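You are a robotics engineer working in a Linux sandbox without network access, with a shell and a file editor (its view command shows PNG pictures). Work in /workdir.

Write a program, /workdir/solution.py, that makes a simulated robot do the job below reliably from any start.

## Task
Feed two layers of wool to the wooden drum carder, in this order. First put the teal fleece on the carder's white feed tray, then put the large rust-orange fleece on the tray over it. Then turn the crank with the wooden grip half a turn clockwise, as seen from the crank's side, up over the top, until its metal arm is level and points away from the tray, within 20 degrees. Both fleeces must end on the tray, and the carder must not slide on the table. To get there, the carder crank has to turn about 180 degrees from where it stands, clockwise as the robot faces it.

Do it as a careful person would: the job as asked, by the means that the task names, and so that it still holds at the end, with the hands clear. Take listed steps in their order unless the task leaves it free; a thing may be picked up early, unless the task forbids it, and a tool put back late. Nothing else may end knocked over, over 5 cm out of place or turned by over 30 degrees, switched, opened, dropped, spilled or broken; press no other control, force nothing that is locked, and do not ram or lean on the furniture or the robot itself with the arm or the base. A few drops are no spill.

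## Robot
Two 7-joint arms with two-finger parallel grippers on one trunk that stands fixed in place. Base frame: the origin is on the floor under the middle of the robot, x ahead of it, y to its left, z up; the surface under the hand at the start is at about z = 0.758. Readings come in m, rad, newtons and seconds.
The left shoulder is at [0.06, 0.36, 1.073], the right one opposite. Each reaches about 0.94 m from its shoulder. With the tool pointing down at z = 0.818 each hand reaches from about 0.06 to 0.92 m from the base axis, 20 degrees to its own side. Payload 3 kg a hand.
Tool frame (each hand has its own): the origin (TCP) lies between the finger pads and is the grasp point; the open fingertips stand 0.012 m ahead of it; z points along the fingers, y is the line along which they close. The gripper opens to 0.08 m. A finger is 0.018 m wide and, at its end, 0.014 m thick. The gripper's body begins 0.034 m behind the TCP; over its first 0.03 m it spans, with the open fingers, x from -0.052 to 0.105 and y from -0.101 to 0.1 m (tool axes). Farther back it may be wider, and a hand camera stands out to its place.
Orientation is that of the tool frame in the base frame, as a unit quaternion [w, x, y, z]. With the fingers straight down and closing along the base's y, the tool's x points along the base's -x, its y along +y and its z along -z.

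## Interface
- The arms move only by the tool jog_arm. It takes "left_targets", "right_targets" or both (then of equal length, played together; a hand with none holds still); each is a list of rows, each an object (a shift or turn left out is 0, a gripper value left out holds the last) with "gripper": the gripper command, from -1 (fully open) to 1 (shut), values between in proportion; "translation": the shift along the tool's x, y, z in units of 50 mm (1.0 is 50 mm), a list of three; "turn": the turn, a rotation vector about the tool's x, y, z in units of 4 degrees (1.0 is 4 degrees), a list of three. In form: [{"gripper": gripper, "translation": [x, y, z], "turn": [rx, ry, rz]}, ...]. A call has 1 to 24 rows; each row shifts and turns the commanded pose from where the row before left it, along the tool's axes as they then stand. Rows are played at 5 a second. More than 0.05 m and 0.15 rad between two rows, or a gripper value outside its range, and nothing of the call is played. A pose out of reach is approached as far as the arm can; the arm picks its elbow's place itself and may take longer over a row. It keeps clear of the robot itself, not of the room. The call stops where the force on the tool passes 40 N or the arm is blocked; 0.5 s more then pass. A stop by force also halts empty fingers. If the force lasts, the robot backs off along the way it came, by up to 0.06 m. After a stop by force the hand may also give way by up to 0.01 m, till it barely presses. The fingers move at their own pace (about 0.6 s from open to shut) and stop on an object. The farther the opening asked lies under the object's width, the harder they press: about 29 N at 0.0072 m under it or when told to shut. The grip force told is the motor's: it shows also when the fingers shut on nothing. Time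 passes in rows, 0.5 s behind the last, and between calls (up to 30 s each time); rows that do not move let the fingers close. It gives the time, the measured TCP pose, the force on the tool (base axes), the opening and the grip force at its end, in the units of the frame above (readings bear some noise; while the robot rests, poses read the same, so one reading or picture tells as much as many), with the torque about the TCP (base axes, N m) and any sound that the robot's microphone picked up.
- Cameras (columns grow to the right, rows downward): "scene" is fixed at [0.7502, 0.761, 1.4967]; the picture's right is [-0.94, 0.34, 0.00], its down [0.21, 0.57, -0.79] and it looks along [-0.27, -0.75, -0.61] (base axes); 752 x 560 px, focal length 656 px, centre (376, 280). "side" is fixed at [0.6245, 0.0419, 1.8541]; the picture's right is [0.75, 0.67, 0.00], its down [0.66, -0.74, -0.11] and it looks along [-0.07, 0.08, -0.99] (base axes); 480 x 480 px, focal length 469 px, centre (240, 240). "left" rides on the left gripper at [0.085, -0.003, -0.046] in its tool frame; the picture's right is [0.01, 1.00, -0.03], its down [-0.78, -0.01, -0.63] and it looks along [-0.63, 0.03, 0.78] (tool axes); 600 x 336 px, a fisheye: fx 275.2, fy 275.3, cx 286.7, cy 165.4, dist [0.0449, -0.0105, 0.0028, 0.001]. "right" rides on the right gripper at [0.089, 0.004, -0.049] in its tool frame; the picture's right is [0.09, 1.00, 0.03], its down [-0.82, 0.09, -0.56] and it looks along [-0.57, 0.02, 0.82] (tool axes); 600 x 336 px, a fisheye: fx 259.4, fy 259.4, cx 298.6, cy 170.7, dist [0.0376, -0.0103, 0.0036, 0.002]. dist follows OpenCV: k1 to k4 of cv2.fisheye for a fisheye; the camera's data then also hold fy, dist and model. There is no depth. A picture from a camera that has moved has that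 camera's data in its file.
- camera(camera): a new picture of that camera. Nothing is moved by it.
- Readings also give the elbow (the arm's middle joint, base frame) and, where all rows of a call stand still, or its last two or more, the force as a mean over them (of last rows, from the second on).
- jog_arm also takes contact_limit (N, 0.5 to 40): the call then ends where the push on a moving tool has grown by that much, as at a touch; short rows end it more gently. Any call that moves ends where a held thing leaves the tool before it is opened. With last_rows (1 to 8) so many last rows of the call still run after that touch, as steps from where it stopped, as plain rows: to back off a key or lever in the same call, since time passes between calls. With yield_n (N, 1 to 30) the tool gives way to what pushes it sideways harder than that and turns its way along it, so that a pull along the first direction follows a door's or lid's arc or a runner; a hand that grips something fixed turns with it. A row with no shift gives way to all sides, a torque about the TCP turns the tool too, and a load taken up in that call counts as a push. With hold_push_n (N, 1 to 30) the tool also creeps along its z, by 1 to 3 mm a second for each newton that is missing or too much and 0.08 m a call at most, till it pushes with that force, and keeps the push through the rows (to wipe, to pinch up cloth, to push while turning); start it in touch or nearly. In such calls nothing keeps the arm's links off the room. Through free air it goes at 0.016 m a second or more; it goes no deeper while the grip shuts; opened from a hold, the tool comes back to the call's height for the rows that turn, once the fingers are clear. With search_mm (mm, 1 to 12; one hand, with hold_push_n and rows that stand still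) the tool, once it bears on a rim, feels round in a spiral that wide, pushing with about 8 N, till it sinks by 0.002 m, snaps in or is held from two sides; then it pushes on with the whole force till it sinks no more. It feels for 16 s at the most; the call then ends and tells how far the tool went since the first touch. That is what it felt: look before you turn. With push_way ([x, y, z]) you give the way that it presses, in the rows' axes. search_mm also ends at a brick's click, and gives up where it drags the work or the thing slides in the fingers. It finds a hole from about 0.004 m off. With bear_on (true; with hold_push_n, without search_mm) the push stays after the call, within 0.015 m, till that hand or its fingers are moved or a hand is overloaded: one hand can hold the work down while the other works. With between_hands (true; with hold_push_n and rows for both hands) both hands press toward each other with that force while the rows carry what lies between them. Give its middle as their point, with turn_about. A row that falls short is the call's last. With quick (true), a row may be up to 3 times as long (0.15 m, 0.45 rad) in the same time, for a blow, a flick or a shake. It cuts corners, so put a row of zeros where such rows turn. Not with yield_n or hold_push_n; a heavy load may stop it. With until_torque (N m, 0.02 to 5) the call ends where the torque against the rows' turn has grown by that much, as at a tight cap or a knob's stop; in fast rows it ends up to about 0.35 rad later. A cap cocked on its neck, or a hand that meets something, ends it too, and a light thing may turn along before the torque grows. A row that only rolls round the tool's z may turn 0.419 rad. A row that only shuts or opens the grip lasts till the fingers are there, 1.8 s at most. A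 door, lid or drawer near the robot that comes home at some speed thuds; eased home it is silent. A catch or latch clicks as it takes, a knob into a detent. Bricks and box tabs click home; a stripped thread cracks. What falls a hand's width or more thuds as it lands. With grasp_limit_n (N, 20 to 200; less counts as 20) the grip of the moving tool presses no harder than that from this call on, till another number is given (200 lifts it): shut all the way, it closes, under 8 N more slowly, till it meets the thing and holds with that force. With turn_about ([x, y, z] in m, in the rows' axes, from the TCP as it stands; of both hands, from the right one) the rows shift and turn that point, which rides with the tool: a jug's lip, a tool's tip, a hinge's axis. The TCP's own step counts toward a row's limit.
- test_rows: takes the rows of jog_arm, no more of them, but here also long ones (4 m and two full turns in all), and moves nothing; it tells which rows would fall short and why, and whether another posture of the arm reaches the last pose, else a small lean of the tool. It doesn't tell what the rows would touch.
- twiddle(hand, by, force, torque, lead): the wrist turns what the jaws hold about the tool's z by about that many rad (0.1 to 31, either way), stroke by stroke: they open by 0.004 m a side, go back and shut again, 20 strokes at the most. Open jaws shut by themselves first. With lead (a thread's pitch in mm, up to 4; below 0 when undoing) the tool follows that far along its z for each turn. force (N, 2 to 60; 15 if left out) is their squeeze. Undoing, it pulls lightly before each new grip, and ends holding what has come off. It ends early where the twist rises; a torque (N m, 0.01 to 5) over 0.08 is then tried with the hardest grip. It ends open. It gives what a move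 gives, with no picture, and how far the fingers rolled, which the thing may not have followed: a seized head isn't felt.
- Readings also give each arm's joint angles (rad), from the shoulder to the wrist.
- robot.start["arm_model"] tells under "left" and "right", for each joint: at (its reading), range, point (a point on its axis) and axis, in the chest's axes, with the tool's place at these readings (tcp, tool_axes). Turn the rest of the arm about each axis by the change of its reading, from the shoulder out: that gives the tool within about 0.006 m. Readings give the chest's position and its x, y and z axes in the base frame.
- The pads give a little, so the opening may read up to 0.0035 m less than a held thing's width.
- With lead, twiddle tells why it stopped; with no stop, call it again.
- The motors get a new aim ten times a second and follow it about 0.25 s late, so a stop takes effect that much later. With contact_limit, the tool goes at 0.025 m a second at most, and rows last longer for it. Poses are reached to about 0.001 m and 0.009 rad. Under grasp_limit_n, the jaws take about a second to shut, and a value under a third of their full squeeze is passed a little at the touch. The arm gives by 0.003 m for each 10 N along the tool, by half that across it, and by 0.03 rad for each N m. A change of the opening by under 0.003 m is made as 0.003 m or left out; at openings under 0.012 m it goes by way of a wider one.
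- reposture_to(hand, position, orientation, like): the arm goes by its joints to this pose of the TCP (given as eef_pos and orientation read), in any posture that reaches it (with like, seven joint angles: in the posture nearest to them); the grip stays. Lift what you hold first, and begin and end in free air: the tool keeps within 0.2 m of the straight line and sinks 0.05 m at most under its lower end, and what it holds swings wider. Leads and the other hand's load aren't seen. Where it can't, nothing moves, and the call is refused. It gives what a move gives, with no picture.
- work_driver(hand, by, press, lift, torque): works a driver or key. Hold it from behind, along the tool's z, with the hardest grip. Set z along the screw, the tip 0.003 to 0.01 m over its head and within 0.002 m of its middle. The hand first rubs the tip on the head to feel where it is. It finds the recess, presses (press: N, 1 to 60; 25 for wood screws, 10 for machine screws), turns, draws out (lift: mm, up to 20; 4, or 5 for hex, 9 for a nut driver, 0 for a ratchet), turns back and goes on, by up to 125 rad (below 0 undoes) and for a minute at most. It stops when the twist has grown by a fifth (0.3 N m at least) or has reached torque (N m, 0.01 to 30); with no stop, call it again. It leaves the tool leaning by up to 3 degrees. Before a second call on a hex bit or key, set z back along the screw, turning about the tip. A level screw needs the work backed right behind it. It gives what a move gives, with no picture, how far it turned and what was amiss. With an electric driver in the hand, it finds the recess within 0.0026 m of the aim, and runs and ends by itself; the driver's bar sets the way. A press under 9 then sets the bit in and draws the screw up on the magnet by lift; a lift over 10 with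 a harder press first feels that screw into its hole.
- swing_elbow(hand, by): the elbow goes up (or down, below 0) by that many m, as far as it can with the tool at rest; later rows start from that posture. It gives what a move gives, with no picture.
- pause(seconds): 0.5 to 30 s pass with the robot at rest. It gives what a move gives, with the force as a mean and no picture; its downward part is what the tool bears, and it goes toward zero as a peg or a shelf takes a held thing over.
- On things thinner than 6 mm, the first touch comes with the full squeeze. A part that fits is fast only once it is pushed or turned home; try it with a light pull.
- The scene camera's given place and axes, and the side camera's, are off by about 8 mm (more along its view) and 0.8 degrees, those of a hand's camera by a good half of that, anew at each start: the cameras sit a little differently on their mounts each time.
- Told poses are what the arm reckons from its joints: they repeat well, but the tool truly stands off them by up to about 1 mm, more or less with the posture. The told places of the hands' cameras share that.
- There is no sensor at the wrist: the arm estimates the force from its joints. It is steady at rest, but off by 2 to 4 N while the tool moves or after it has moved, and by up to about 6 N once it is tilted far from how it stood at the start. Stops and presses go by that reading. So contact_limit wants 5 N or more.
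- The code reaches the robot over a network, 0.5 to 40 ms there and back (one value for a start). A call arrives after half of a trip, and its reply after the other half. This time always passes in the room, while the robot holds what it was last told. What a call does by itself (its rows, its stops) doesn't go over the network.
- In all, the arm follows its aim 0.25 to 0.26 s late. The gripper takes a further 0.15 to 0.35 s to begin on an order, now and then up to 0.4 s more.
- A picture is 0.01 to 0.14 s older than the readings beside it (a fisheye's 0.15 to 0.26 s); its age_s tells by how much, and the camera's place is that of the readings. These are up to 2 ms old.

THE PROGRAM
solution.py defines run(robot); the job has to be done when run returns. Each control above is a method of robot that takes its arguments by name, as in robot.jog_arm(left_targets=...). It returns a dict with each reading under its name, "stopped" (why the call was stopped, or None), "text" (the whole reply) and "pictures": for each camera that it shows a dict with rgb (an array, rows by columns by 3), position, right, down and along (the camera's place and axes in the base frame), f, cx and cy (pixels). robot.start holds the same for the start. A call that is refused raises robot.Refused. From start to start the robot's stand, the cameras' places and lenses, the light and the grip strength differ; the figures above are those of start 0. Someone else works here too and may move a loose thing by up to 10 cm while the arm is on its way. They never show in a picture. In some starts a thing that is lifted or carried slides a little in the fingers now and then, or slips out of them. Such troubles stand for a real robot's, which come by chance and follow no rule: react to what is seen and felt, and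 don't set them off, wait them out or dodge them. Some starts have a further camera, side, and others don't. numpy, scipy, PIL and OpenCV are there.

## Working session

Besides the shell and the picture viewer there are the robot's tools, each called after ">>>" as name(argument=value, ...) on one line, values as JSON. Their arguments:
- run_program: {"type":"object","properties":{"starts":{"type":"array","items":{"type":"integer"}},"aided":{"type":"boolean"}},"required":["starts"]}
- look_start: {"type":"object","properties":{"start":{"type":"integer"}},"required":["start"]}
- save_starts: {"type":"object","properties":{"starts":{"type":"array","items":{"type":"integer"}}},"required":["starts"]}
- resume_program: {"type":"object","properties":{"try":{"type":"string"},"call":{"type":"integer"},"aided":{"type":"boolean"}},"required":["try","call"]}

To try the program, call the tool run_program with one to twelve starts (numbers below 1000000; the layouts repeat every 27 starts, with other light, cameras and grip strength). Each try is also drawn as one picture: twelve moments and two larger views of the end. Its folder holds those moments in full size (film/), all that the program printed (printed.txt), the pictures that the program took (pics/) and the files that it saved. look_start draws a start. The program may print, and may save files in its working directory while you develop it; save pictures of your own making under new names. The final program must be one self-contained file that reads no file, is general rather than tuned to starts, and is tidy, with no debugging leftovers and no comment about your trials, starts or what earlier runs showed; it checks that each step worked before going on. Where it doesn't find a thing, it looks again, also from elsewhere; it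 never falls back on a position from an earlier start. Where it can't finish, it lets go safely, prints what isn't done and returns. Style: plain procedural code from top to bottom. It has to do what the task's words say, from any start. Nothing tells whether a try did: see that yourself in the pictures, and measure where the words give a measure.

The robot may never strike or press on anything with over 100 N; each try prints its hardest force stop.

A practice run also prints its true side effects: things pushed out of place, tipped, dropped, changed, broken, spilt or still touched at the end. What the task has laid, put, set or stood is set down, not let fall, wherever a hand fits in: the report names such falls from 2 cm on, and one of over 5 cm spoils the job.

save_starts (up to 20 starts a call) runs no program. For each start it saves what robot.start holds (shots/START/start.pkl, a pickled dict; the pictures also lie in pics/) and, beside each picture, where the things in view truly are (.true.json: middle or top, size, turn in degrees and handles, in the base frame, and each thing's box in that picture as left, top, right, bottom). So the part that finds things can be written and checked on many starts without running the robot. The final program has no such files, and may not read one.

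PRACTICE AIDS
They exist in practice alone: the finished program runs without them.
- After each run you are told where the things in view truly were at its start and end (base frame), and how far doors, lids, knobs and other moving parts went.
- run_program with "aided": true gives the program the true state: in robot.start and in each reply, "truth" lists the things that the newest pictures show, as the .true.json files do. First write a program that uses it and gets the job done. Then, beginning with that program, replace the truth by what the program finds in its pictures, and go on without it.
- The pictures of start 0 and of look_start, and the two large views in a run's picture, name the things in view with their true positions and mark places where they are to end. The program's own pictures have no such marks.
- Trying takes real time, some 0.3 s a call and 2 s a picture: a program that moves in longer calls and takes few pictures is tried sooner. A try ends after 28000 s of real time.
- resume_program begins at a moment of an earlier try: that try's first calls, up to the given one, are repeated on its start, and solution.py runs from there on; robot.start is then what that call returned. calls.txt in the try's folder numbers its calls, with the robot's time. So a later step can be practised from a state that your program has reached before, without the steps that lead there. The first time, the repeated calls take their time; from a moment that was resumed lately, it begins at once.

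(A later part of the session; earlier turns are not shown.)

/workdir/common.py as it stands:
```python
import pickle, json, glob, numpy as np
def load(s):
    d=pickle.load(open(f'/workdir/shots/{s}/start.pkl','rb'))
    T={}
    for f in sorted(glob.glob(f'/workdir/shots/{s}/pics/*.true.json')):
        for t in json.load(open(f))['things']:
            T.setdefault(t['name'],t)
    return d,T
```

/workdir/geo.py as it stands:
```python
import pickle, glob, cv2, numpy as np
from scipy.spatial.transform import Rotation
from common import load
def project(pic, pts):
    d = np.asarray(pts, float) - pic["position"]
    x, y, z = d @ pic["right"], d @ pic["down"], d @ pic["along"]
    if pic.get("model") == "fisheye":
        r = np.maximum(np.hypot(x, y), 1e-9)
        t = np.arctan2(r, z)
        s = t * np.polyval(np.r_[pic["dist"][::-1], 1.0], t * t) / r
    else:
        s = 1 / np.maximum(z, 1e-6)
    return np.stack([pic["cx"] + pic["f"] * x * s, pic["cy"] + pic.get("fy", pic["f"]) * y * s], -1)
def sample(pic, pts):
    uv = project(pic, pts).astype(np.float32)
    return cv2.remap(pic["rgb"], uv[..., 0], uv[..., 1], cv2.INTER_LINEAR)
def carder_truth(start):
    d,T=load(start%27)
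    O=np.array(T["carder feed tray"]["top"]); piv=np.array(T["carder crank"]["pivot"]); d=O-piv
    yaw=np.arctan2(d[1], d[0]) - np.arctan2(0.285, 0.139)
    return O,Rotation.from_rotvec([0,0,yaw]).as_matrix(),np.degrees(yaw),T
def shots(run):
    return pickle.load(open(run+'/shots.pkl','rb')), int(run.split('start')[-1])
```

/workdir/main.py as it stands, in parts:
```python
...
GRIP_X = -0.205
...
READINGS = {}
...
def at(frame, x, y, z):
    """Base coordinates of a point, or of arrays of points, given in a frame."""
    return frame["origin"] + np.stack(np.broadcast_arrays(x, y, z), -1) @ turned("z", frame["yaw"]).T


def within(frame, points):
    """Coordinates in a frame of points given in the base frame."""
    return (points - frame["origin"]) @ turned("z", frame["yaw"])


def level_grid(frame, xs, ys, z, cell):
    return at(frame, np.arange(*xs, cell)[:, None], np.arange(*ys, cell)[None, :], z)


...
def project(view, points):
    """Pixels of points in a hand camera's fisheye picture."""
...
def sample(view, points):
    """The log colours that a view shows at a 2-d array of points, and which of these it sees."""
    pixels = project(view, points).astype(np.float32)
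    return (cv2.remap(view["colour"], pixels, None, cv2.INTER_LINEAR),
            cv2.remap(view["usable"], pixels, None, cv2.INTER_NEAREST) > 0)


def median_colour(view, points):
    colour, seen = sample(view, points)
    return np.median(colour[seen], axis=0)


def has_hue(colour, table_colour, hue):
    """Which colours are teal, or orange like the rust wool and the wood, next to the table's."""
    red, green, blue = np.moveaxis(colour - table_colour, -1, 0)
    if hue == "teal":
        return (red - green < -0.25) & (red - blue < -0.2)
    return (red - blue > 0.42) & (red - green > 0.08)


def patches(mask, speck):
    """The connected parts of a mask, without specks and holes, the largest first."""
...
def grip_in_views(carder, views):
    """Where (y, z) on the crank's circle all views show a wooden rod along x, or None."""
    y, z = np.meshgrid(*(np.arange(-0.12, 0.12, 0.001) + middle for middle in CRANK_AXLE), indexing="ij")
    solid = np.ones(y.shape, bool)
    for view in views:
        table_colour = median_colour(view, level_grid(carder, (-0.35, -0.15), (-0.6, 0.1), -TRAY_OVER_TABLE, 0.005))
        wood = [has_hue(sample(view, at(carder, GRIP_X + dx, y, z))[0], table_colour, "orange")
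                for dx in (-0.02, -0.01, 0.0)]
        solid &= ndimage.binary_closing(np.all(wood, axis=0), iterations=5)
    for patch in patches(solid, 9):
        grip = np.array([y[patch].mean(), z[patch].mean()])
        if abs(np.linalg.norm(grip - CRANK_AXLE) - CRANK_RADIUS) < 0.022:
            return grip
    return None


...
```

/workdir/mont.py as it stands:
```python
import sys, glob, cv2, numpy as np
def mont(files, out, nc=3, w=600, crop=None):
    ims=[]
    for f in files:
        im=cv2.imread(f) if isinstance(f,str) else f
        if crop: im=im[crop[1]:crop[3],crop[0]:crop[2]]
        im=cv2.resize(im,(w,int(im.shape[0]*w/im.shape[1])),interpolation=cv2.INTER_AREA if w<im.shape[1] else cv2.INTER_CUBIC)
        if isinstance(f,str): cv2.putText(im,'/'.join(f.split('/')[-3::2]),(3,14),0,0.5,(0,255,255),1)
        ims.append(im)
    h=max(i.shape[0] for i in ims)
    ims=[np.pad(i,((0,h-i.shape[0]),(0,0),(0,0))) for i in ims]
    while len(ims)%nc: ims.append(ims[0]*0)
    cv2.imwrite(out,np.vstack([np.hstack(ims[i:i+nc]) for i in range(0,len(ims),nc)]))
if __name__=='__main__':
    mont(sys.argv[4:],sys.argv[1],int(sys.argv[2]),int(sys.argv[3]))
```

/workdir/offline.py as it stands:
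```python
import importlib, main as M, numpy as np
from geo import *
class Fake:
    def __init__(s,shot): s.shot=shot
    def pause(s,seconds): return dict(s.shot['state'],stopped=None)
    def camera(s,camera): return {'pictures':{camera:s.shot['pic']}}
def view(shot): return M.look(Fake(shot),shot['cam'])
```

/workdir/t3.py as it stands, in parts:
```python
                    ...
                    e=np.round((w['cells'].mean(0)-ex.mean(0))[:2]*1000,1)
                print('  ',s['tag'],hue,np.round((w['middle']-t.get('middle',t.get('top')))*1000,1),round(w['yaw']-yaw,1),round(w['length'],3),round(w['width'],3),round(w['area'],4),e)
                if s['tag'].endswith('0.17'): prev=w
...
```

```bash
cd /workdir && sed -i "s/t.get('middle',t.get('top'))/t['centre']/" t3.py && python3 t3.py
```

```text
1 ['teal wool fleece', 'carder feed tray', 'rust and gold wool fleece', 'carder crank', 'wooden crank grip', 'carding drum']
   table teal [-1.5  1.9 -2.1] 0.2 0.159 0.12 0.017 
   teal0.17 teal [ 1.6  0.7 -2.1] 0.2 0.156 0.12 0.0169 
   teal0.08 teal [ 0.2  0.7 -2.1] 2.4 0.157 0.121 0.0168 [-0.6  0.4]
   teal0.03 teal [ 0.9  3.6 -2.1] 8.3 0.148 0.114 0.0123 [0.1 1.6]
   table orange [ 0.1  2.4 -2.1] 0.2 0.249 0.168 0.0386 
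   rust0.17 orange [-1.4  2.2 -2.1] 0.2 0.249 0.165 0.0389 
   rust0.08 orange [ 3.9 -4.7 -2.1] 0.2 0.258 0.162 0.0359 [ 1.7 -5.5]
   rust0.03 orange [12.8 -7.2 -2.1] -3.9 0.262 0.152 0.0294 [ 3.2 -6.8]
   teallaid teal (array([-0.004,  0.026,  0.005]), 0.0138, 0.121, 0.138)
   rustlaid orange (array([-0.005,  0.018,  0.005]), 0.0245, 0.15, 0.184)
   rustlaid teal (array([-0.006, -0.071,  0.005]), 0.0013, 0.016, 0.086)
  crank [-0.20933547  0.05007692] None [-0.1997 -0.2039  0.0411]
  crankend [-0.37290806  0.03974793]
12 
   table teal [ 1.7 -1.4  6.2] 11.0 0.158 0.112 0.0151 
   teal0.17 teal [ 8.1 -2.5  6.2] 0.4 0.153 0.12 0.0161 
   teal0.08 teal [ 6.6 -4.   6.2] 0.4 0.15 0.117 0.0156 [-0.4 -1.3]
   teal0.03 teal [ 6.4 -0.2  6.2] 3.2 0.136 0.121 0.012 [-0.5  1.4]
   table orange [ 5.3 -7.6  6.2] -1.1 0.248 0.165 0.0384 
   rust0.17 orange [ 9.6 -5.5  6.2] 0.4 0.243 0.162 0.0371 
   rust0.08 orange [12.1 -8.9  6.2] -0.7 0.245 0.157 0.0335 [ 0.1 -2. ]
   rust0.03 orange [ 13.1 -10.5   6.2] -3.2 0.249 0.156 0.0291 [-0.3 -3.5]
   teallaid teal (array([-0.002,  0.011,  0.005]), 0.0163, 0.156, 0.118)
   rustlaid orange (array([-0.003,  0.014,  0.005]), 0.0249, 0.16, 0.176)
   rustlaid teal (array([-0.004,  0.007,  0.005]), 0.0001, 0.01, 0.008)
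  crank [-0.20557333  0.03828667] [-0.19919741  0.02804642] [-0.2007 -0.1981  0.0328]
  crankend [-0.37049541  0.02234037]
4 
   table teal [ 3.7 -1.1  3.6] 0.0 0.153 0.12 0.0164 
   teal0.17 teal [ 3.8 -4.1  3.6] 0.0 0.153 0.12 0.0162 
   teal0.08 teal [ 2.3 -5.6  3.6] 0.0 0.15 0.117 0.0147 [-1.1 -0.7]
   teal0.03 teal [ 0.8 -3.4  3.6] 5.2 0.137 0.116 0.0115 [-2.1  0.5]
   table orange [ 5.7 -6.2  3.6] -1.2 0.248 0.171 0.0404 
   rust0.17 orange [ 6.7 -5.5  3.6] 0.0 0.246 0.168 0.0375 
   rust0.08 orange [ 8.3 -8.5  3.6] 0.0 0.246 0.159 0.0328 [-2.1 -2.3]
   rust0.03 orange [  2.3 -13.1   3.6] 0.0 0.249 0.171 0.0307 [-4.7 -9.1]
   teallaid teal (array([-0.   ,  0.019,  0.005]), 0.0155, 0.144, 0.12)
   rustlaid orange (array([0.001, 0.022, 0.005]), 0.0213, 0.14, 0.164)
   rustlaid teal None
  crank [-0.19570124  0.03354668] None [-0.1954 -0.1967  0.0354]
  crankend None
7 
   table teal [5.1 2.  5.5] 5.6 0.157 0.11 0.0155 
   teal0.17 teal [ 2.2 -1.7  5.5] 0.1 0.153 0.12 0.0167 
   teal0.08 teal [ 2.2 -1.7  5.5] 0.1 0.153 0.12 0.015 [-0.8  0.3]
   teal0.03 teal [4.1 2.6 5.5] 0.1 0.138 0.117 0.0113 [0.4 0.3]
   table orange [ 3.7 -4.2  5.5] -1.0 0.248 0.166 0.04 
   rust0.17 orange [ 3.2 -0.5  5.5] 0.1 0.246 0.171 0.0375 
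   rust0.08 orange [ 5.8 -5.2  5.5] 0.1 0.249 0.165 0.0322 [ 0.6 -3.1]
   rust0.03 orange [  6.3 -10.9   5.5] -3.7 0.261 0.164 0.0291 [ -3. -11.]
   teallaid teal (array([-0.   ,  0.015,  0.005]), 0.0166, 0.159, 0.125)
   rustlaid orange (array([-0.   ,  0.014,  0.005]), 0.0243, 0.158, 0.166)
   rustlaid teal None
  crank [-0.20948489  0.05427792] None [-0.1969 -0.2002  0.0335]
  crankend None
```

```bash
cd /workdir && cat > t4.py <<'E'
from offline import *
import glob
from mont import mont
ims=[]
for run in sorted(glob.glob('runs/005*')):
    S,st=shots(run)
    O,C,yaw,T=carder_truth(st); yaw+=0.17
    c=dict(origin=O,yaw=yaw)
    for s in S:
        if s['tag'].startswith('crank'):
            v=view(s)
            tc=M.median_colour(v, M.level_grid(c, (-0.35, -0.15), (-0.6, 0.1), -M.TRAY_OVER_TABLE, 0.005))
            m=M.has_hue(v['colour'],tc,'orange')
            im=np.ascontiguousarray(v['rgb'][...,::-1])
            cs,_=cv2.findContours(m.astype(np.uint8),cv2.RETR_LIST,cv2.CHAIN_APPROX_NONE)
            g=M.at(c,-0.195,-0.2 if s['tag']=='crank' else -0.37,0.0365)
            u,w=M.project(v,g).astype(int)
            im2=im.copy(); cv2.drawContours(im2,cs,-1,(0,255,0),1)
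            P=lambda i: np.pad(i,((80,80),(80,80),(0,0)))[w+20:w+140,u+30:u+130]
            ims.append(np.hstack([P(im),P(im2)]))
            if st==1: print(s['tag'],np.round(M.within(c,v['position']),3))
mont(ims,'v/a.png',6,300)
E
python3 t4.py
```

```text
crank [-0.293 -0.325  0.248]
crank [-0.214 -0.282  0.246]
crank [-0.213 -0.147  0.246]
crank [-0.298 -0.19   0.164]
crankend [-0.213 -0.415  0.248]
crankend [-0.214 -0.282  0.244]
```

View /workdir/v/a.png

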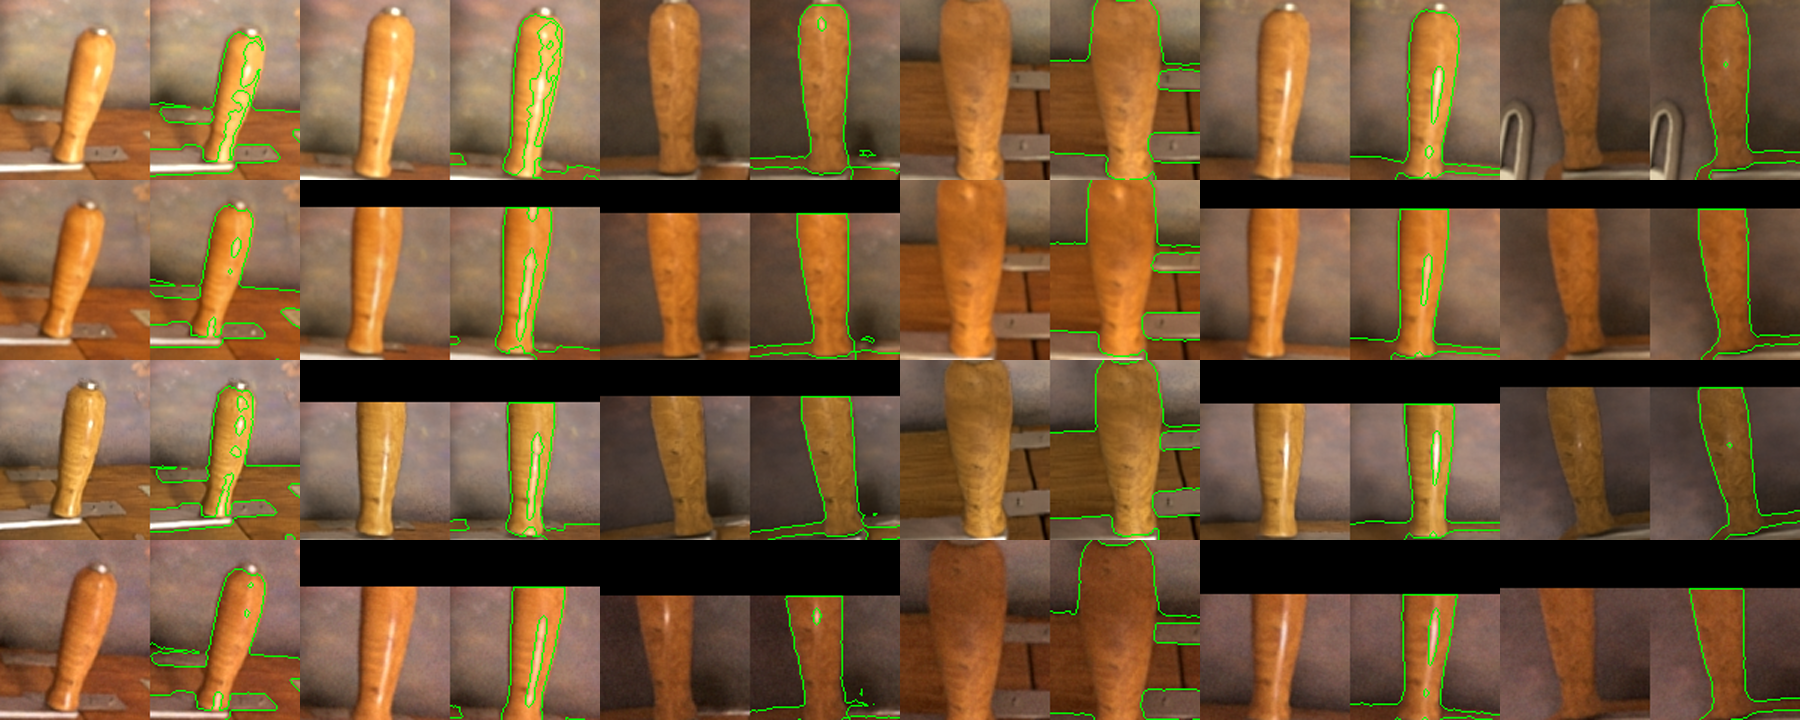

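```bash
cd /workdir && python3 - <<'E'
s=open('main.py').read()
old=s[s.index('        wood = [has_hue(sample(view, at(carder, GRIP_X + dx'):s.index('    for patch in patches(solid, 9):')]
new='''        for dx in (-0.02, -0.01, 0.0):
            colour, _ = sample(view, at(carder, GRIP_X + dx, y, z))
            wood_or_glare = has_hue(colour, table_colour, "orange") | (colour[..., 0] > np.log(235))
            solid &= ndimage.binary_closing(wood_or_glare, iterations=4)
'''
s=s.replace(old,new)
open('main.py','w').write(s)
E
cat > devtail.py <<'E'


# ================= development wrapper
import pickle as _pk, sys as _sys, time as _time, traceback as _tb
_real_run = run


class _Proxy:
    def __init__(s, robot):
        s._r = robot; s.start = robot.start; s.Refused = robot.Refused
        s._log = open("log.txt", "w"); s._shots = []; s._n = 0

    def __getattr__(s, name):
        f = getattr(s._r, name)

        def call(**kw):
            fr = _sys._getframe(1); chain = []
            while fr and fr.f_code.co_name != "run":
                if fr.f_code.co_name not in ("play", "move", "look", "<listcomp>"): chain.append(fr.f_code.co_name)
                fr = fr.f_back
            tag = ">".join(chain[::-1][-3:])
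            r = f(**kw); s._n += 1
            if name == "camera":
                cam = kw["camera"]
                s._shots.append(dict(tag=chain[0] if chain else "", n=s._n, cam=cam, pic=r["pictures"][cam], truth=r.get("truth"),
                                     state={k: v for k, v in READINGS.items() if k not in ("truth", "text", "arm_model", "pictures")}))
                tr = [(t["name"][:4], t["centre"], t.get("lies_open")) for t in (r.get("truth") or []) if "fleece" in t["name"]]
                s._log.write(f"{s._n} PIC#{len(s._shots) - 1} {tag} {tr}\n")
            elif name != "pause":
                h = "right" if "right_targets" in kw or kw.get("hand") == "right" else "left"
                s._log.write(f"{s._n} t={r['clock']} {tag} {h[0]} {r[h + '_eef_pos']} F{r[h + '_wrist_force']} w{r[h + '_gripper_width']} g{r[h + '_grasp_force']} {r['stopped'] or ''} {r.get('sound') or r.get('sounds') or ''}\n")
                if r["stopped"] and "touch" not in tag: s._log.write("   TEXT " + r["text"].replace("\n", " | ")[:500] + "\n")
            s._log.flush()
            return r
        return call


def run(robot):
    p = _Proxy(robot)
    try:
        _real_run(p)
    except Exception:
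        print(_tb.format_exc())
    _pk.dump(p._shots, open("shots.pkl", "wb"))
    print("clock", READINGS["clock"], "calls", p._n, "pics", len(p._shots))
E
cat > mkdev.sh <<'E'
cat main.py devtail.py > solution.py && python3 -c "import solution"
E
sh mkdev.sh; python3 t3.py | grep crank; python3 -c "
from common import *
d,T=load(1); print(d['arm_model']['left'].keys()); print(d['arm_model']['left'])"
```

```text
1 ['teal wool fleece', 'carder feed tray', 'rust and gold wool fleece', 'carder crank', 'wooden crank grip', 'carding drum']
  crank [-0.20780469  0.05388302] [-0.20284438  0.04712517] [-0.1997 -0.2039  0.0411]
  crankend [-0.37290806  0.03974793]
  crank [-0.20553855  0.03826381] [-0.19919741  0.02804642] [-0.2007 -0.1981  0.0328]
  crankend [-0.37049541  0.02234037]
  crank [-0.19576899  0.03381828] None [-0.1954 -0.1967  0.0354]
  crankend None
  crank [-0.20945682  0.05426071] None [-0.1969 -0.2002  0.0335]
  crankend None
dict_keys(['at', 'range', 'point', 'axis', 'slides', 'tcp', 'tool_axes'])
{'at': [0.42551, -0.2227, 0.12549, 1.98793, 0.02827, 1.3748, 0.5421], 'range': [[-2.86234, 2.86234], [-1.72788, 1.72788], [-2.86234, 2.86234], [0.10472, 3.03687], [-2.86234, 2.86234], [-0.57596, 3.12414], [-3.64774, 2.07694]], 'point': [[0.06, 0.36, 0.0], [0.06, 0.36, 0.0], [-0.0036, 0.3888, 0.3082], [0.0649, 0.3465, 0.3263], [0.4, 0.1417, 0.3324], [0.4, 0.1417, 0.3324], [0.4753, 0.0963, 0.2254]], 'axis': [[0.0, 0.0, -1.0], [0.4129, 0.9108, 0.0], [0.2012, -0.0912, -0.9753], [0.5208, 0.8532, 0.0276], [-0.84, 0.5064, 0.1948], [0.5163, 0.8564, -0.0001], [0.0001, 0.0001, 1.0]], 'slides': [False, False, False, False, False, False, False], 'tcp': [0.4753, 0.0963, 0.1254], 'tool_axes': [[-1.0, 0.0004, 0.0001], [0.0004, 1.0, -0.0001], [-0.0001, -0.0001, -1.0]]}
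```

>>> run_program(starts=[40,41,42,43,44,45], aided=true)

```text
start 40: the program ran to its end; ended at 131 s after 97 calls; force stops 0; side effects: none; picture: runs/006_start40/film.png
truly, at the start (base frame, m): teal wool fleece middle [0.358, -0.053, 0.755], its own corners [[0.286, 0.018, 0.755], [0.307, -0.14, 0.755], [0.431, -0.124, 0.755], [0.41, 0.034, 0.755]], 100% lying open; carder feed tray top [0.75, 0.106, 0.851], turned -87.0 degrees; rust and gold wool fleece middle [0.342, 0.216, 0.755], its own corners [[0.242, 0.34, 0.755], [0.257, 0.082, 0.755], [0.443, 0.093, 0.755], [0.427, 0.351, 0.755]], 100% lying open; carder crank middle [0.626, -0.162, 0.887], turned to -130.0 degrees (shut 0.0, open 360.0); wooden crank grip middle [0.565, -0.106, 0.887], turned to -0.0 degrees (shut 0.0, open 360.0); carding drum middle [0.767, -0.178, 0.887], turned to -130.0 degrees (shut 0.0, open 360.0)
truly, at the end (base frame, m): teal wool fleece middle [0.734, 0.102, 0.854], its own corners [[0.648, 0.153, 0.854], [0.706, 0.005, 0.853], [0.821, 0.052, 0.853], [0.762, 0.2, 0.854]], 100% lying open; carder feed tray top [0.749, 0.105, 0.851], turned -86.0 degrees; rust and gold wool fleece middle [0.743, 0.115, 0.868], its own corners [[0.685, 0.14, 0.859], [0.657, 0.021, 0.853], [0.842, 0.033, 0.854], [0.837, 0.104, 0.854]], 62% lying open; carder crank middle [0.629, -0.214, 0.887], turned to 50.8 degrees (shut 0.0, open 360.0); wooden crank grip middle [0.576, -0.277, 0.886], turned to -173.4 degrees (shut 0.0, open 360.0); small carding roller middle [0.799, -0.022, 0.898], turned to -13.6 degrees (shut 0.0, open 360.0); carding drum middle [0.768, -0.18, 0.888], turned to 50.8 degrees (shut 0.0, open 360.0); drum carder middle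 [0.768, -0.039, 0.87], turned -86.0 degrees; idler pulley middle [0.912, -0.265, 0.887], turned to -48.7 degrees (shut 0.0, open 360.0)
truly, parts that move: carder crank turns from 0 (shut) to 360 (open) degrees: -130 at the start, -131.4 to 51 on the way, 50.8 at the end; wooden crank grip turns from 0 (shut) to 360 (open) degrees: -0 at the start, -173.6 to 8.7 on the way, -173.4 at the end; carding drum turns from 0 (shut) to 360 (open) degrees: -130 at the start, -131.4 to 51 on the way, 50.8 at the end; small carding roller turns from 0 (shut) to 360 (open) degrees: 34.9 at the start, -13.7 to 35.2 on the way, -13.6 at the end; idler pulley turns from 0 (shut) to 360 (open) degrees: 124.7 at the start, -48.9 to 126 on the way, -48.7 at the end
Both fleeces are on the tray and the crank has made half a turn.
clock 131.4 calls 97 pics 17

start 41: the program ran to its end; ended at 132 s after 96 calls; force stops 0; side effects: none; picture: runs/006_start41/film.png
truly, at the start (base frame, m): teal wool fleece middle [0.384, -0.053, 0.753], its own corners [[0.317, 0.023, 0.753], [0.326, -0.136, 0.753], [0.451, -0.129, 0.753], [0.441, 0.031, 0.753]], 100% lying open; carder feed tray top [0.785, 0.078, 0.849], turned -91.0 degrees; rust and gold wool fleece middle [0.387, 0.217, 0.753], its own corners [[0.295, 0.347, 0.753], [0.292, 0.089, 0.753], [0.478, 0.087, 0.753], [0.481, 0.345, 0.753]], 100% lying open; carder crank middle [0.643, -0.18, 0.885], turned to -130.0 degrees (shut 0.0, open 360.0); wooden crank grip middle [0.587, -0.12, 0.885], turned to -0.0 degrees (shut 0.0, open 360.0); carding drum middle [0.783, -0.206, 0.885], turned to -130.0 degrees (shut 0.0, open 360.0); small carding roller middle [0.825, -0.052, 0.896], turned to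 34.9 degrees (shut 0.0, open 360.0); idler pulley middle [0.921, -0.302, 0.885], turned to 124.7 degrees (shut 0.0, open 360.0); drum carder middle [0.794, -0.067, 0.868], turned -91.0 degrees; white packing brush middle [0.774, -0.439, 0.777], turned 0.0 degrees
truly, at the end (base frame, m): teal wool fleece middle [0.79, 0.072, 0.851], its own corners [[0.713, 0.138, 0.851], [0.744, -0.018, 0.851], [0.866, 0.006, 0.851], [0.836, 0.162, 0.851]], 100% lying open; carder feed tray top [0.785, 0.078, 0.849], turned -91.0 degrees; rust and gold wool fleece middle [0.784, 0.089, 0.863], its own corners [[0.723, 0.106, 0.858], [0.694, 0.003, 0.851], [0.879, 0.004, 0.856], [0.875, 0.072, 0.852]], 60% lying open; carder crank middle [0.642, -0.231, 0.885], turned to 50.7 degrees (shut 0.0, open 360.0); wooden crank grip middle [0.585, -0.29, 0.884], turned to -177.0 degrees (shut 0.0, open 360.0); small carding roller middle [0.825, -0.052, 0.896], turned to -13.6 degrees (shut 0.0, open 360.0); carding drum middle [0.783, -0.208, 0.886], turned to 50.7 degrees (shut 0.0, open 360.0); drum carder middle [0.794, -0.067, 0.868], turned -91.0 degrees; idler pulley middle [0.921, -0.302, 0.885], turned to -48.6 degrees (shut 0.0, open 360.0)
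truly, parts that move: carder crank turns from 0 (shut) to 360 (open) degrees: -130 at the start, -130.2 to 50.7 on the way, 50.7 at the end; wooden crank grip turns from 0 (shut) to 360 (open) degrees: -0 at the start, -177.3 to 3 on the way, -177 at the end; carding drum turns from 0 (shut) to 360 (open) degrees: -130 at the start, -130.2 to 50.7 on the way, 50.7 at the end; small carding roller turns from 0 (shut) to 360 (open) degrees: 34.9 at the start, -13.6 to 34.9 on the way, -13.6 at the end; idler pulley turns from 0 (shut) to 360 (open) degrees: 124.7 at the start, -48.6 to 124.9 on the way, -48.6 at the end
Both fleeces are on the tray and the crank has made half a turn.
clock 131.6 calls 96 pics 17

start 42: the program ran to its end; ended at 137 s after 97 calls; force stops 0; side effects: none; picture: runs/006_start42/film.png
truly, at the start (base frame, m): teal wool fleece middle [0.381, 0.012, 0.771], its own corners [[0.32, 0.094, 0.771], [0.316, -0.066, 0.771], [0.441, -0.069, 0.771], [0.445, 0.09, 0.771]], 100% lying open; carder feed tray top [0.792, 0.108, 0.867], turned -95.0 degrees; rust and gold wool fleece middle [0.406, 0.281, 0.771], its own corners [[0.326, 0.418, 0.771], [0.302, 0.161, 0.771], [0.487, 0.144, 0.771], [0.511, 0.4, 0.771]], 100% lying open; carder crank middle [0.628, -0.136, 0.904], turned to -130.0 degrees (shut 0.0, open 360.0); carding drum middle [0.766, -0.174, 0.903], turned to -130.0 degrees (shut 0.0, open 360.0); wooden crank grip middle [0.577, -0.072, 0.904], turned to -0.0 degrees (shut 0.0, open 360.0); idler pulley middle [0.895, -0.282, 0.904], turned to 124.7 degrees (shut 0.0, open 360.0); small carding roller middle [0.821, -0.025, 0.914], turned to 34.9 degrees (shut 0.0, open 360.0); drum carder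 middle [0.788, -0.037, 0.886], turned -95.0 degrees; white packing brush middle [0.657, -0.449, 0.797], turned -20.0 degrees
truly, at the end (base frame, m): teal wool fleece middle [0.792, 0.113, 0.871], its own corners [[0.731, 0.186, 0.87], [0.731, 0.082, 0.87], [0.848, 0.084, 0.87], [0.853, 0.186, 0.87]], 86% lying open; carder feed tray top [0.792, 0.108, 0.867], turned -95.0 degrees; rust and gold wool fleece middle [0.785, 0.119, 0.887], its own corners [[0.756, 0.125, 0.875], [0.703, 0.049, 0.869], [0.87, 0.031, 0.87], [0.853, 0.136, 0.874]], 52% lying open; carder crank middle [0.623, -0.188, 0.904], turned to 50.1 degrees (shut 0.0, open 360.0); wooden crank grip middle [0.561, -0.241, 0.904], turned to -178.0 degrees (shut 0.0, open 360.0); small carding roller middle [0.821, -0.025, 0.914], turned to -13.4 degrees (shut 0.0, open 360.0); carding drum middle [0.765, -0.176, 0.904], turned to 50.1 degrees (shut 0.0, open 360.0); drum carder middle [0.788, -0.037, 0.886], turned -95.0 degrees; idler pulley middle [0.895, -0.282, 0.904], turned to -48.0 degrees (shut 0.0, open 360.0)
truly, parts that move: carder crank turns from 0 (shut) to 360 (open) degrees: -130 at the start, -130 to 50.1 on the way, 50.1 at the end; carding drum turns from 0 (shut) to 360 (open) degrees: -130 at the start, -130 to 50.1 on the way, 50.1 at the end; wooden crank grip turns from 0 (shut) to 360 (open) degrees: -0 at the start, -178.6 to 0.4 on the way, -178 at the end; idler pulley turns from 0 (shut) to 360 (open) degrees: 124.7 at the start, -48 to 124.7 on the way, -48 at the end; small carding roller turns from 0 (shut) to 360 (open) degrees: 34.9 at the start, -13.4 to 34.9 on the way, -13.4 at the end
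Both fleeces are on the tray and the crank has made half a turn.
clock 136.6 calls 97 pics 17

start 43: the program ran to its end; ended at 135 s after 97 calls; force stops 0; side effects: none; picture: runs/006_start43/film.png
truly, at the start (base frame, m): teal wool fleece middle [0.403, -0.126, 0.772], its own corners [[0.332, -0.053, 0.772], [0.349, -0.212, 0.772], [0.473, -0.199, 0.772], [0.457, -0.04, 0.772]], 100% lying open; carder feed tray top [0.798, 0.022, 0.868], turned -88.0 degrees; rust and gold wool fleece middle [0.394, 0.144, 0.772], its own corners [[0.297, 0.27, 0.772], [0.305, 0.012, 0.772], [0.491, 0.018, 0.772], [0.482, 0.276, 0.772]], 100% lying open; carder crank middle [0.667, -0.242, 0.905], turned to -130.0 degrees (shut 0.0, open 360.0); wooden crank grip middle [0.608, -0.184, 0.905], turned to -0.0 degrees (shut 0.0, open 360.0); small carding roller middle [0.844, -0.106, 0.915], turned to 34.9 degrees (shut 0.0, open 360.0); drum carder middle [0.813, -0.123, 0.887], turned -88.0 degrees; carding drum middle [0.808, -0.262, 0.904], turned to -130.0 degrees (shut 0.0, open 360.0)
truly, at the end (base frame, m): teal wool fleece middle [0.795, 0.027, 0.871], its own corners [[0.723, 0.098, 0.871], [0.744, -0.06, 0.871], [0.867, -0.044, 0.871], [0.847, 0.113, 0.871]], 100% lying open; carder feed tray top [0.798, 0.022, 0.868], turned -88.0 degrees; rust and gold wool fleece middle [0.795, 0.034, 0.884], its own corners [[0.741, 0.064, 0.877], [0.714, -0.073, 0.871], [0.897, -0.053, 0.871], [0.888, 0.054, 0.871]], 65% lying open; carder crank middle [0.668, -0.293, 0.904], turned to 50.8 degrees (shut 0.0, open 360.0); wooden crank grip middle [0.614, -0.354, 0.904], turned to -179.6 degrees (shut 0.0, open 360.0); small carding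 roller middle [0.844, -0.106, 0.915], turned to -13.6 degrees (shut 0.0, open 360.0); carding drum middle [0.808, -0.264, 0.905], turned to 50.8 degrees (shut 0.0, open 360.0); drum carder middle [0.813, -0.123, 0.887], turned -88.0 degrees; idler pulley middle [0.95, -0.352, 0.905], turned to -48.7 degrees (shut 0.0, open 360.0)
truly, parts that move: carder crank turns from 0 (shut) to 360 (open) degrees: -130 at the start, -130 to 50.8 on the way, 50.8 at the end; wooden crank grip turns from 0 (shut) to 360 (open) degrees: -0 at the start, -179.6 to 0.3 on the way, -179.6 at the end; small carding roller turns from 0 (shut) to 360 (open) degrees: 34.9 at the start, -13.6 to 34.9 on the way, -13.6 at the end; carding drum turns from 0 (shut) to 360 (open) degrees: -130 at the start, -130 to 50.8 on the way, 50.8 at the end; idler pulley turns from 0 (shut) to 360 (open) degrees: 124.7 at the start, -48.7 to 124.7 on the way, -48.7 at the end
Both fleeces are on the tray and the crank has made half a turn.
clock 135.0 calls 97 pics 17

start 44: the program ran to its end; ended at 182 s after 123 calls; force stops 0; side effects: none; picture: runs/006_start44/film.png
truly, at the start (base frame, m): teal wool fleece middle [0.397, -0.013, 0.762], its own corners [[0.322, 0.055, 0.762], [0.349, -0.102, 0.762], [0.472, -0.081, 0.762], [0.445, 0.077, 0.762]], 100% lying open; carder feed tray top [0.782, 0.162, 0.858], turned -84.0 degrees; rust and gold wool fleece middle [0.37, 0.256, 0.762], its own corners [[0.264, 0.375, 0.762], [0.29, 0.118, 0.762], [0.476, 0.137, 0.762], [0.45, 0.394, 0.762]], 100% lying open; carder crank middle [0.669, -0.11, 0.895], turned to -130.0 degrees (shut 0.0, open 360.0); wooden crank grip middle [0.606, -0.057, 0.895], turned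 to -0.0 degrees (shut 0.0, open 360.0); small carding roller middle [0.836, 0.037, 0.905], turned to 34.9 degrees (shut 0.0, open 360.0); carding drum middle [0.811, -0.121, 0.894], turned to -130.0 degrees (shut 0.0, open 360.0)
truly, at the end (base frame, m): teal wool fleece middle [0.774, 0.161, 0.861], its own corners [[0.701, 0.231, 0.861], [0.724, 0.073, 0.861], [0.846, 0.09, 0.861], [0.824, 0.248, 0.861]], 100% lying open; carder feed tray top [0.781, 0.162, 0.858], turned -84.0 degrees; rust and gold wool fleece middle [0.776, 0.168, 0.874], its own corners [[0.746, 0.184, 0.866], [0.692, 0.074, 0.861], [0.876, 0.095, 0.861], [0.87, 0.154, 0.861]], 60% lying open; carder crank middle [0.669, -0.111, 0.899], turned to -120.9 degrees (shut 0.0, open 360.0); wooden crank grip middle [0.606, -0.058, 0.908], turned to -114.5 degrees (shut 0.0, open 360.0); small carding roller middle [0.836, 0.037, 0.905], turned to 32.4 degrees (shut 0.0, open 360.0); carding drum middle [0.811, -0.121, 0.894], turned to -120.9 degrees (shut 0.0, open 360.0); drum carder middle [0.806, 0.018, 0.877], turned -84.0 degrees; idler pulley middle [0.959, -0.201, 0.895], turned to 116.0 degrees (shut 0.0, open 360.0)
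truly, parts that move: carder crank turns from 0 (shut) to 360 (open) degrees: -130 at the start, -130 to -120.9 on the way, -120.9 at the end; wooden crank grip turns from 0 (shut) to 360 (open) degrees: -0 at the start, -114.5 to -0 on the way, -114.5 at the end; small carding roller turns from 0 (shut) to 360 (open) degrees: 34.9 at the start, 32.4 to 34.9 on the way, 32.4 at the end; carding drum turns from 0 (shut) to 360 (open) degrees: -130 at the start, -130 to -120.9 on the way, -120.9 at the end; idler pulley turns from 0 (shut) to 360 (open) degrees: 124.7 at the start, 116 to 124.7 on the way, 116 at the end
Stopped: the crank stands 183 degrees short of level. Not done: half a turn of the crank.
clock 181.5 calls 123 pics 26

start 45: the program ran to its end; ended at 135 s after 96 calls; force stops 0; side effects: none; picture: runs/006_start45/film.png
truly, at the start (base frame, m): teal wool fleece middle [0.344, -0.154, 0.768], its own corners [[0.28, -0.075, 0.768], [0.284, -0.235, 0.768], [0.409, -0.232, 0.768], [0.405, -0.072, 0.768]], 100% lying open; carder feed tray top [0.75, -0.037, 0.864], turned -93.0 degrees; rust and gold wool fleece middle [0.357, 0.116, 0.768], its own corners [[0.27, 0.249, 0.768], [0.258, -0.008, 0.768], [0.444, -0.017, 0.768], [0.456, 0.241, 0.768]], 100% lying open; carder crank middle [0.599, -0.29, 0.9], turned to -130.0 degrees (shut 0.0, open 360.0); wooden crank grip middle [0.545, -0.228, 0.9], turned to -0.0 degrees (shut 0.0, open 360.0); carding drum middle [0.738, -0.321, 0.9], turned to -130.0 degrees (shut 0.0, open 360.0)
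truly, at the end (base frame, m): teal wool fleece middle [0.747, -0.036, 0.867], its own corners [[0.68, 0.041, 0.867], [0.69, -0.119, 0.866], [0.813, -0.112, 0.867], [0.804, 0.047, 0.867]], 100% lying open; carder feed tray top [0.75, -0.037, 0.864], turned -93.0 degrees; rust and gold wool fleece middle [0.75, -0.023, 0.879], its own corners [[0.735, -0.012, 0.872], [0.668, -0.124, 0.866], [0.845, -0.098, 0.866], [0.82, 0.007, 0.866]], 62% lying open; carder crank middle [0.596, -0.341, 0.9], turned to 50.7 degrees (shut 0.0, open 360.0); wooden crank grip middle [0.537, -0.398, 0.899], turned to -173.8 degrees (shut 0.0, open 360.0); small carding roller middle [0.786, -0.169, 0.911], turned to -13.6 degrees (shut 0.0, open 360.0); carding drum middle [0.738, -0.323, 0.901], turned to 50.7 degrees (shut 0.0, open 360.0); drum carder middle [0.753, -0.182, 0.883], turned -93.0 degrees; idler pulley middle [0.872, -0.422, 0.9], turned to -48.6 degrees (shut 0.0, open 360.0)
truly, parts that move: carder crank turns from 0 (shut) to 360 (open) degrees: -130 at the start, -131.1 to 50.8 on the way, 50.7 at the end; wooden crank grip turns from 0 (shut) to 360 (open) degrees: -0 at the start, -173.9 to 8 on the way, -173.8 at the end; carding drum turns from 0 (shut) to 360 (open) degrees: -130 at the start, -131.1 to 50.8 on the way, 50.7 at the end; small carding roller turns from 0 (shut) to 360 (open) degrees: 34.9 at the start, -13.6 to 35.2 on the way, -13.6 at the end; idler pulley turns from 0 (shut) to 360 (open) degrees: 124.7 at the start, -48.7 to 125.7 on the way, -48.6 at the end
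Both fleeces are on the tray and the crank has made half a turn.
clock 135.2 calls 96 pics 17
```

```bash
cd /workdir && sed -n '55,200p' runs/006_start44/log.txt | cut -c1-170; ls runs/006_start44
```

```text
69 t=107.7 turn_crank>shift r [0.6056, -0.0598, 1.071] F[-0.8, -1.4, -2.0] w0.08 g0.0  
70 t=109.4 turn_crank>find_crank>travel r [0.6307, -0.2702, 1.0696] F[0.2, 0.1, -1.6] w0.08 g0.1  
72 PIC#14 turn_crank>find_crank [('teal', [0.774, 0.161, 0.861], 1.0), ('rust', [0.776, 0.168, 0.874], 0.6)]
73 t=111.7 turn_crank>find_crank>travel r [0.6176, -0.1399, 1.0699] F[-2.0, -1.7, -1.7] w0.08 g0.2  
75 PIC#15 turn_crank>find_crank [('teal', [0.774, 0.161, 0.861], 1.0), ('rust', [0.776, 0.168, 0.874], 0.6)]
76 t=114.1 turn_crank>find_crank>travel r [0.6045, -0.0117, 1.07] F[-1.5, -1.9, -1.4] w0.08 g0.1  
78 PIC#16 turn_crank>find_crank [('teal', [0.774, 0.161, 0.861], 1.0), ('rust', [0.776, 0.168, 0.874], 0.6)]
79 t=116.9 turn_crank>swing_crank>travel r [0.6057, -0.0587, 0.9251] F[0.1, -0.8, -1.9] w0.08 g0.0  
80 t=119.6 turn_crank>swing_crank>touch_down r [0.6059, -0.0592, 0.8838] F[-1.1, -1.5, -0.8] w0.08 g0.0  
81 t=121.5 turn_crank>swing_crank>set_fingers r [0.6059, -0.0594, 0.8837] F[-0.9, -1.3, -1.0] w0.05 g0.1  
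82 t=126.0 turn_crank>swing_crank>set_fingers r [0.6058, -0.0581, 0.883] F[-2.0, 0.7, -0.8] w0.0015 g21.3  
83 t=127.8 turn_crank>set_fingers r [0.606, -0.0589, 0.8834] F[-1.9, -1.6, -1.2] w0.08 g0.0  
84 t=129.7 turn_crank>shift r [0.6051, -0.0591, 1.0709] F[-0.1, -0.9, -1.6] w0.08 g0.0  
85 t=131.4 turn_crank>find_crank>travel r [0.6308, -0.2701, 1.07] F[-1.5, -0.8, -1.8] w0.08 g0.1  
87 PIC#17 turn_crank>find_crank [('teal', [0.774, 0.161, 0.861], 1.0), ('rust', [0.776, 0.168, 0.874], 0.6)]
88 t=133.7 turn_crank>find_crank>travel r [0.6178, -0.14, 1.0696] F[-2.0, -1.4, 0.5] w0.08 g0.0  
90 PIC#18 turn_crank>find_crank [('teal', [0.774, 0.161, 0.861], 1.0), ('rust', [0.776, 0.168, 0.874], 0.6)]
91 t=136.1 turn_crank>find_crank>travel r [0.6053, -0.0116, 1.0695] F[-0.9, -2.4, -0.9] w0.08 g0.0  
93 PIC#19 turn_crank>find_crank [('teal', [0.774, 0.161, 0.861], 1.0), ('rust', [0.776, 0.168, 0.874], 0.6)]
94 t=138.9 turn_crank>swing_crank>travel r [0.6041, -0.0594, 0.9283] F[-0.8, -1.2, -1.2] w0.08 g0.0  
95 t=141.6 turn_crank>swing_crank>touch_down r [0.6044, -0.0596, 0.8866] F[0.2, -0.8, -1.1] w0.08 g0.1  
96 t=144.6 turn_crank>swing_crank>set_fingers r [0.6044, -0.0595, 0.8867] F[0.2, -1.0, -1.0] w0.047 g0.2  
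97 t=148.9 turn_crank>swing_crank>set_fingers r [0.6045, -0.0586, 0.8863] F[0.3, -0.1, -0.4] w0.0015 g21.8  
98 t=150.4 turn_crank>set_fingers r [0.6045, -0.0586, 0.8863] F[0.5, -0.3, -0.5] w0.08 g0.1  
99 t=152.3 turn_crank>shift r [0.6044, -0.0594, 1.0712] F[-0.3, -0.4, -2.4] w0.08 g0.1  
100 t=154.0 turn_crank>find_crank>travel r [0.6304, -0.2692, 1.0697] F[-1.2, -1.9, -1.1] w0.08 g0.1  
102 PIC#20 turn_crank>find_crank [('teal', [0.774, 0.161, 0.861], 1.0), ('rust', [0.776, 0.168, 0.874], 0.6)]
103 t=156.4 turn_crank>find_crank>travel r [0.6184, -0.1412, 1.0702] F[1.0, -0.9, -0.9] w0.08 g0.1  
105 PIC#21 turn_crank>find_crank [('teal', [0.774, 0.161, 0.861], 1.0), ('rust', [0.776, 0.168, 0.874], 0.6)]
106 t=158.7 turn_crank>find_crank>travel r [0.6052, -0.0118, 1.0698] F[-0.8, -1.8, -1.2] w0.08 g0.0  
108 PIC#22 turn_crank>find_crank [('teal', [0.774, 0.161, 0.861], 1.0), ('rust', [0.776, 0.168, 0.874], 0.6)]
109 t=161.5 turn_crank>swing_crank>travel r [0.6051, -0.0606, 0.9307] F[-1.3, -1.3, 1.4] w0.08 g0.1  
110 t=164.2 turn_crank>swing_crank>touch_down r [0.6047, -0.0602, 0.889] F[-1.6, -1.7, -0.1] w0.08 g0.1  
111 t=166.1 turn_crank>swing_crank>set_fingers r [0.6047, -0.0602, 0.8891] F[-1.7, -1.6, -0.4] w0.05 g0.0  
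112 t=170.7 turn_crank>swing_crank>set_fingers r [0.6046, -0.0588, 0.8889] F[0.8, 1.6, -1.2] w0.001 g21.5  
113 t=172.2 turn_crank>set_fingers r [0.6047, -0.0591, 0.8887] F[-0.8, -1.0, -1.4] w0.0795 g0.1  
114 t=174.1 turn_crank>shift r [0.6049, -0.0608, 1.0702] F[0.0, -2.0, -0.7] w0.0795 g0.0  
115 t=175.8 turn_crank>find_crank>travel r [0.6313, -0.2698, 1.0689] F[-2.3, 0.2, -0.4] w0.0795 g0.0  
117 PIC#23 turn_crank>find_crank [('teal', [0.774, 0.161, 0.861], 1.0), ('rust', [0.776, 0.168, 0.874], 0.6)]
118 t=178.2 turn_crank>find_crank>travel r [0.6181, -0.1415, 1.0704] F[-1.4, -3.1, -1.2] w0.0795 g0.1  
120 PIC#24 turn_crank>find_crank [('teal', [0.774, 0.161, 0.861], 1.0), ('rust', [0.776, 0.168, 0.874], 0.6)]
121 t=180.5 turn_crank>find_crank>travel r [0.6044, -0.0117, 1.0702] F[-0.1, -1.0, -1.2] w0.0795 g0.1  
123 PIC#25 turn_crank>find_crank [('teal', [0.774, 0.161, 0.861], 1.0), ('rust', [0.776, 0.168, 0.874], 0.6)]
calls.txt
film
film.png
log.txt
pics
printed.txt
shots.pkl
solution.py
```

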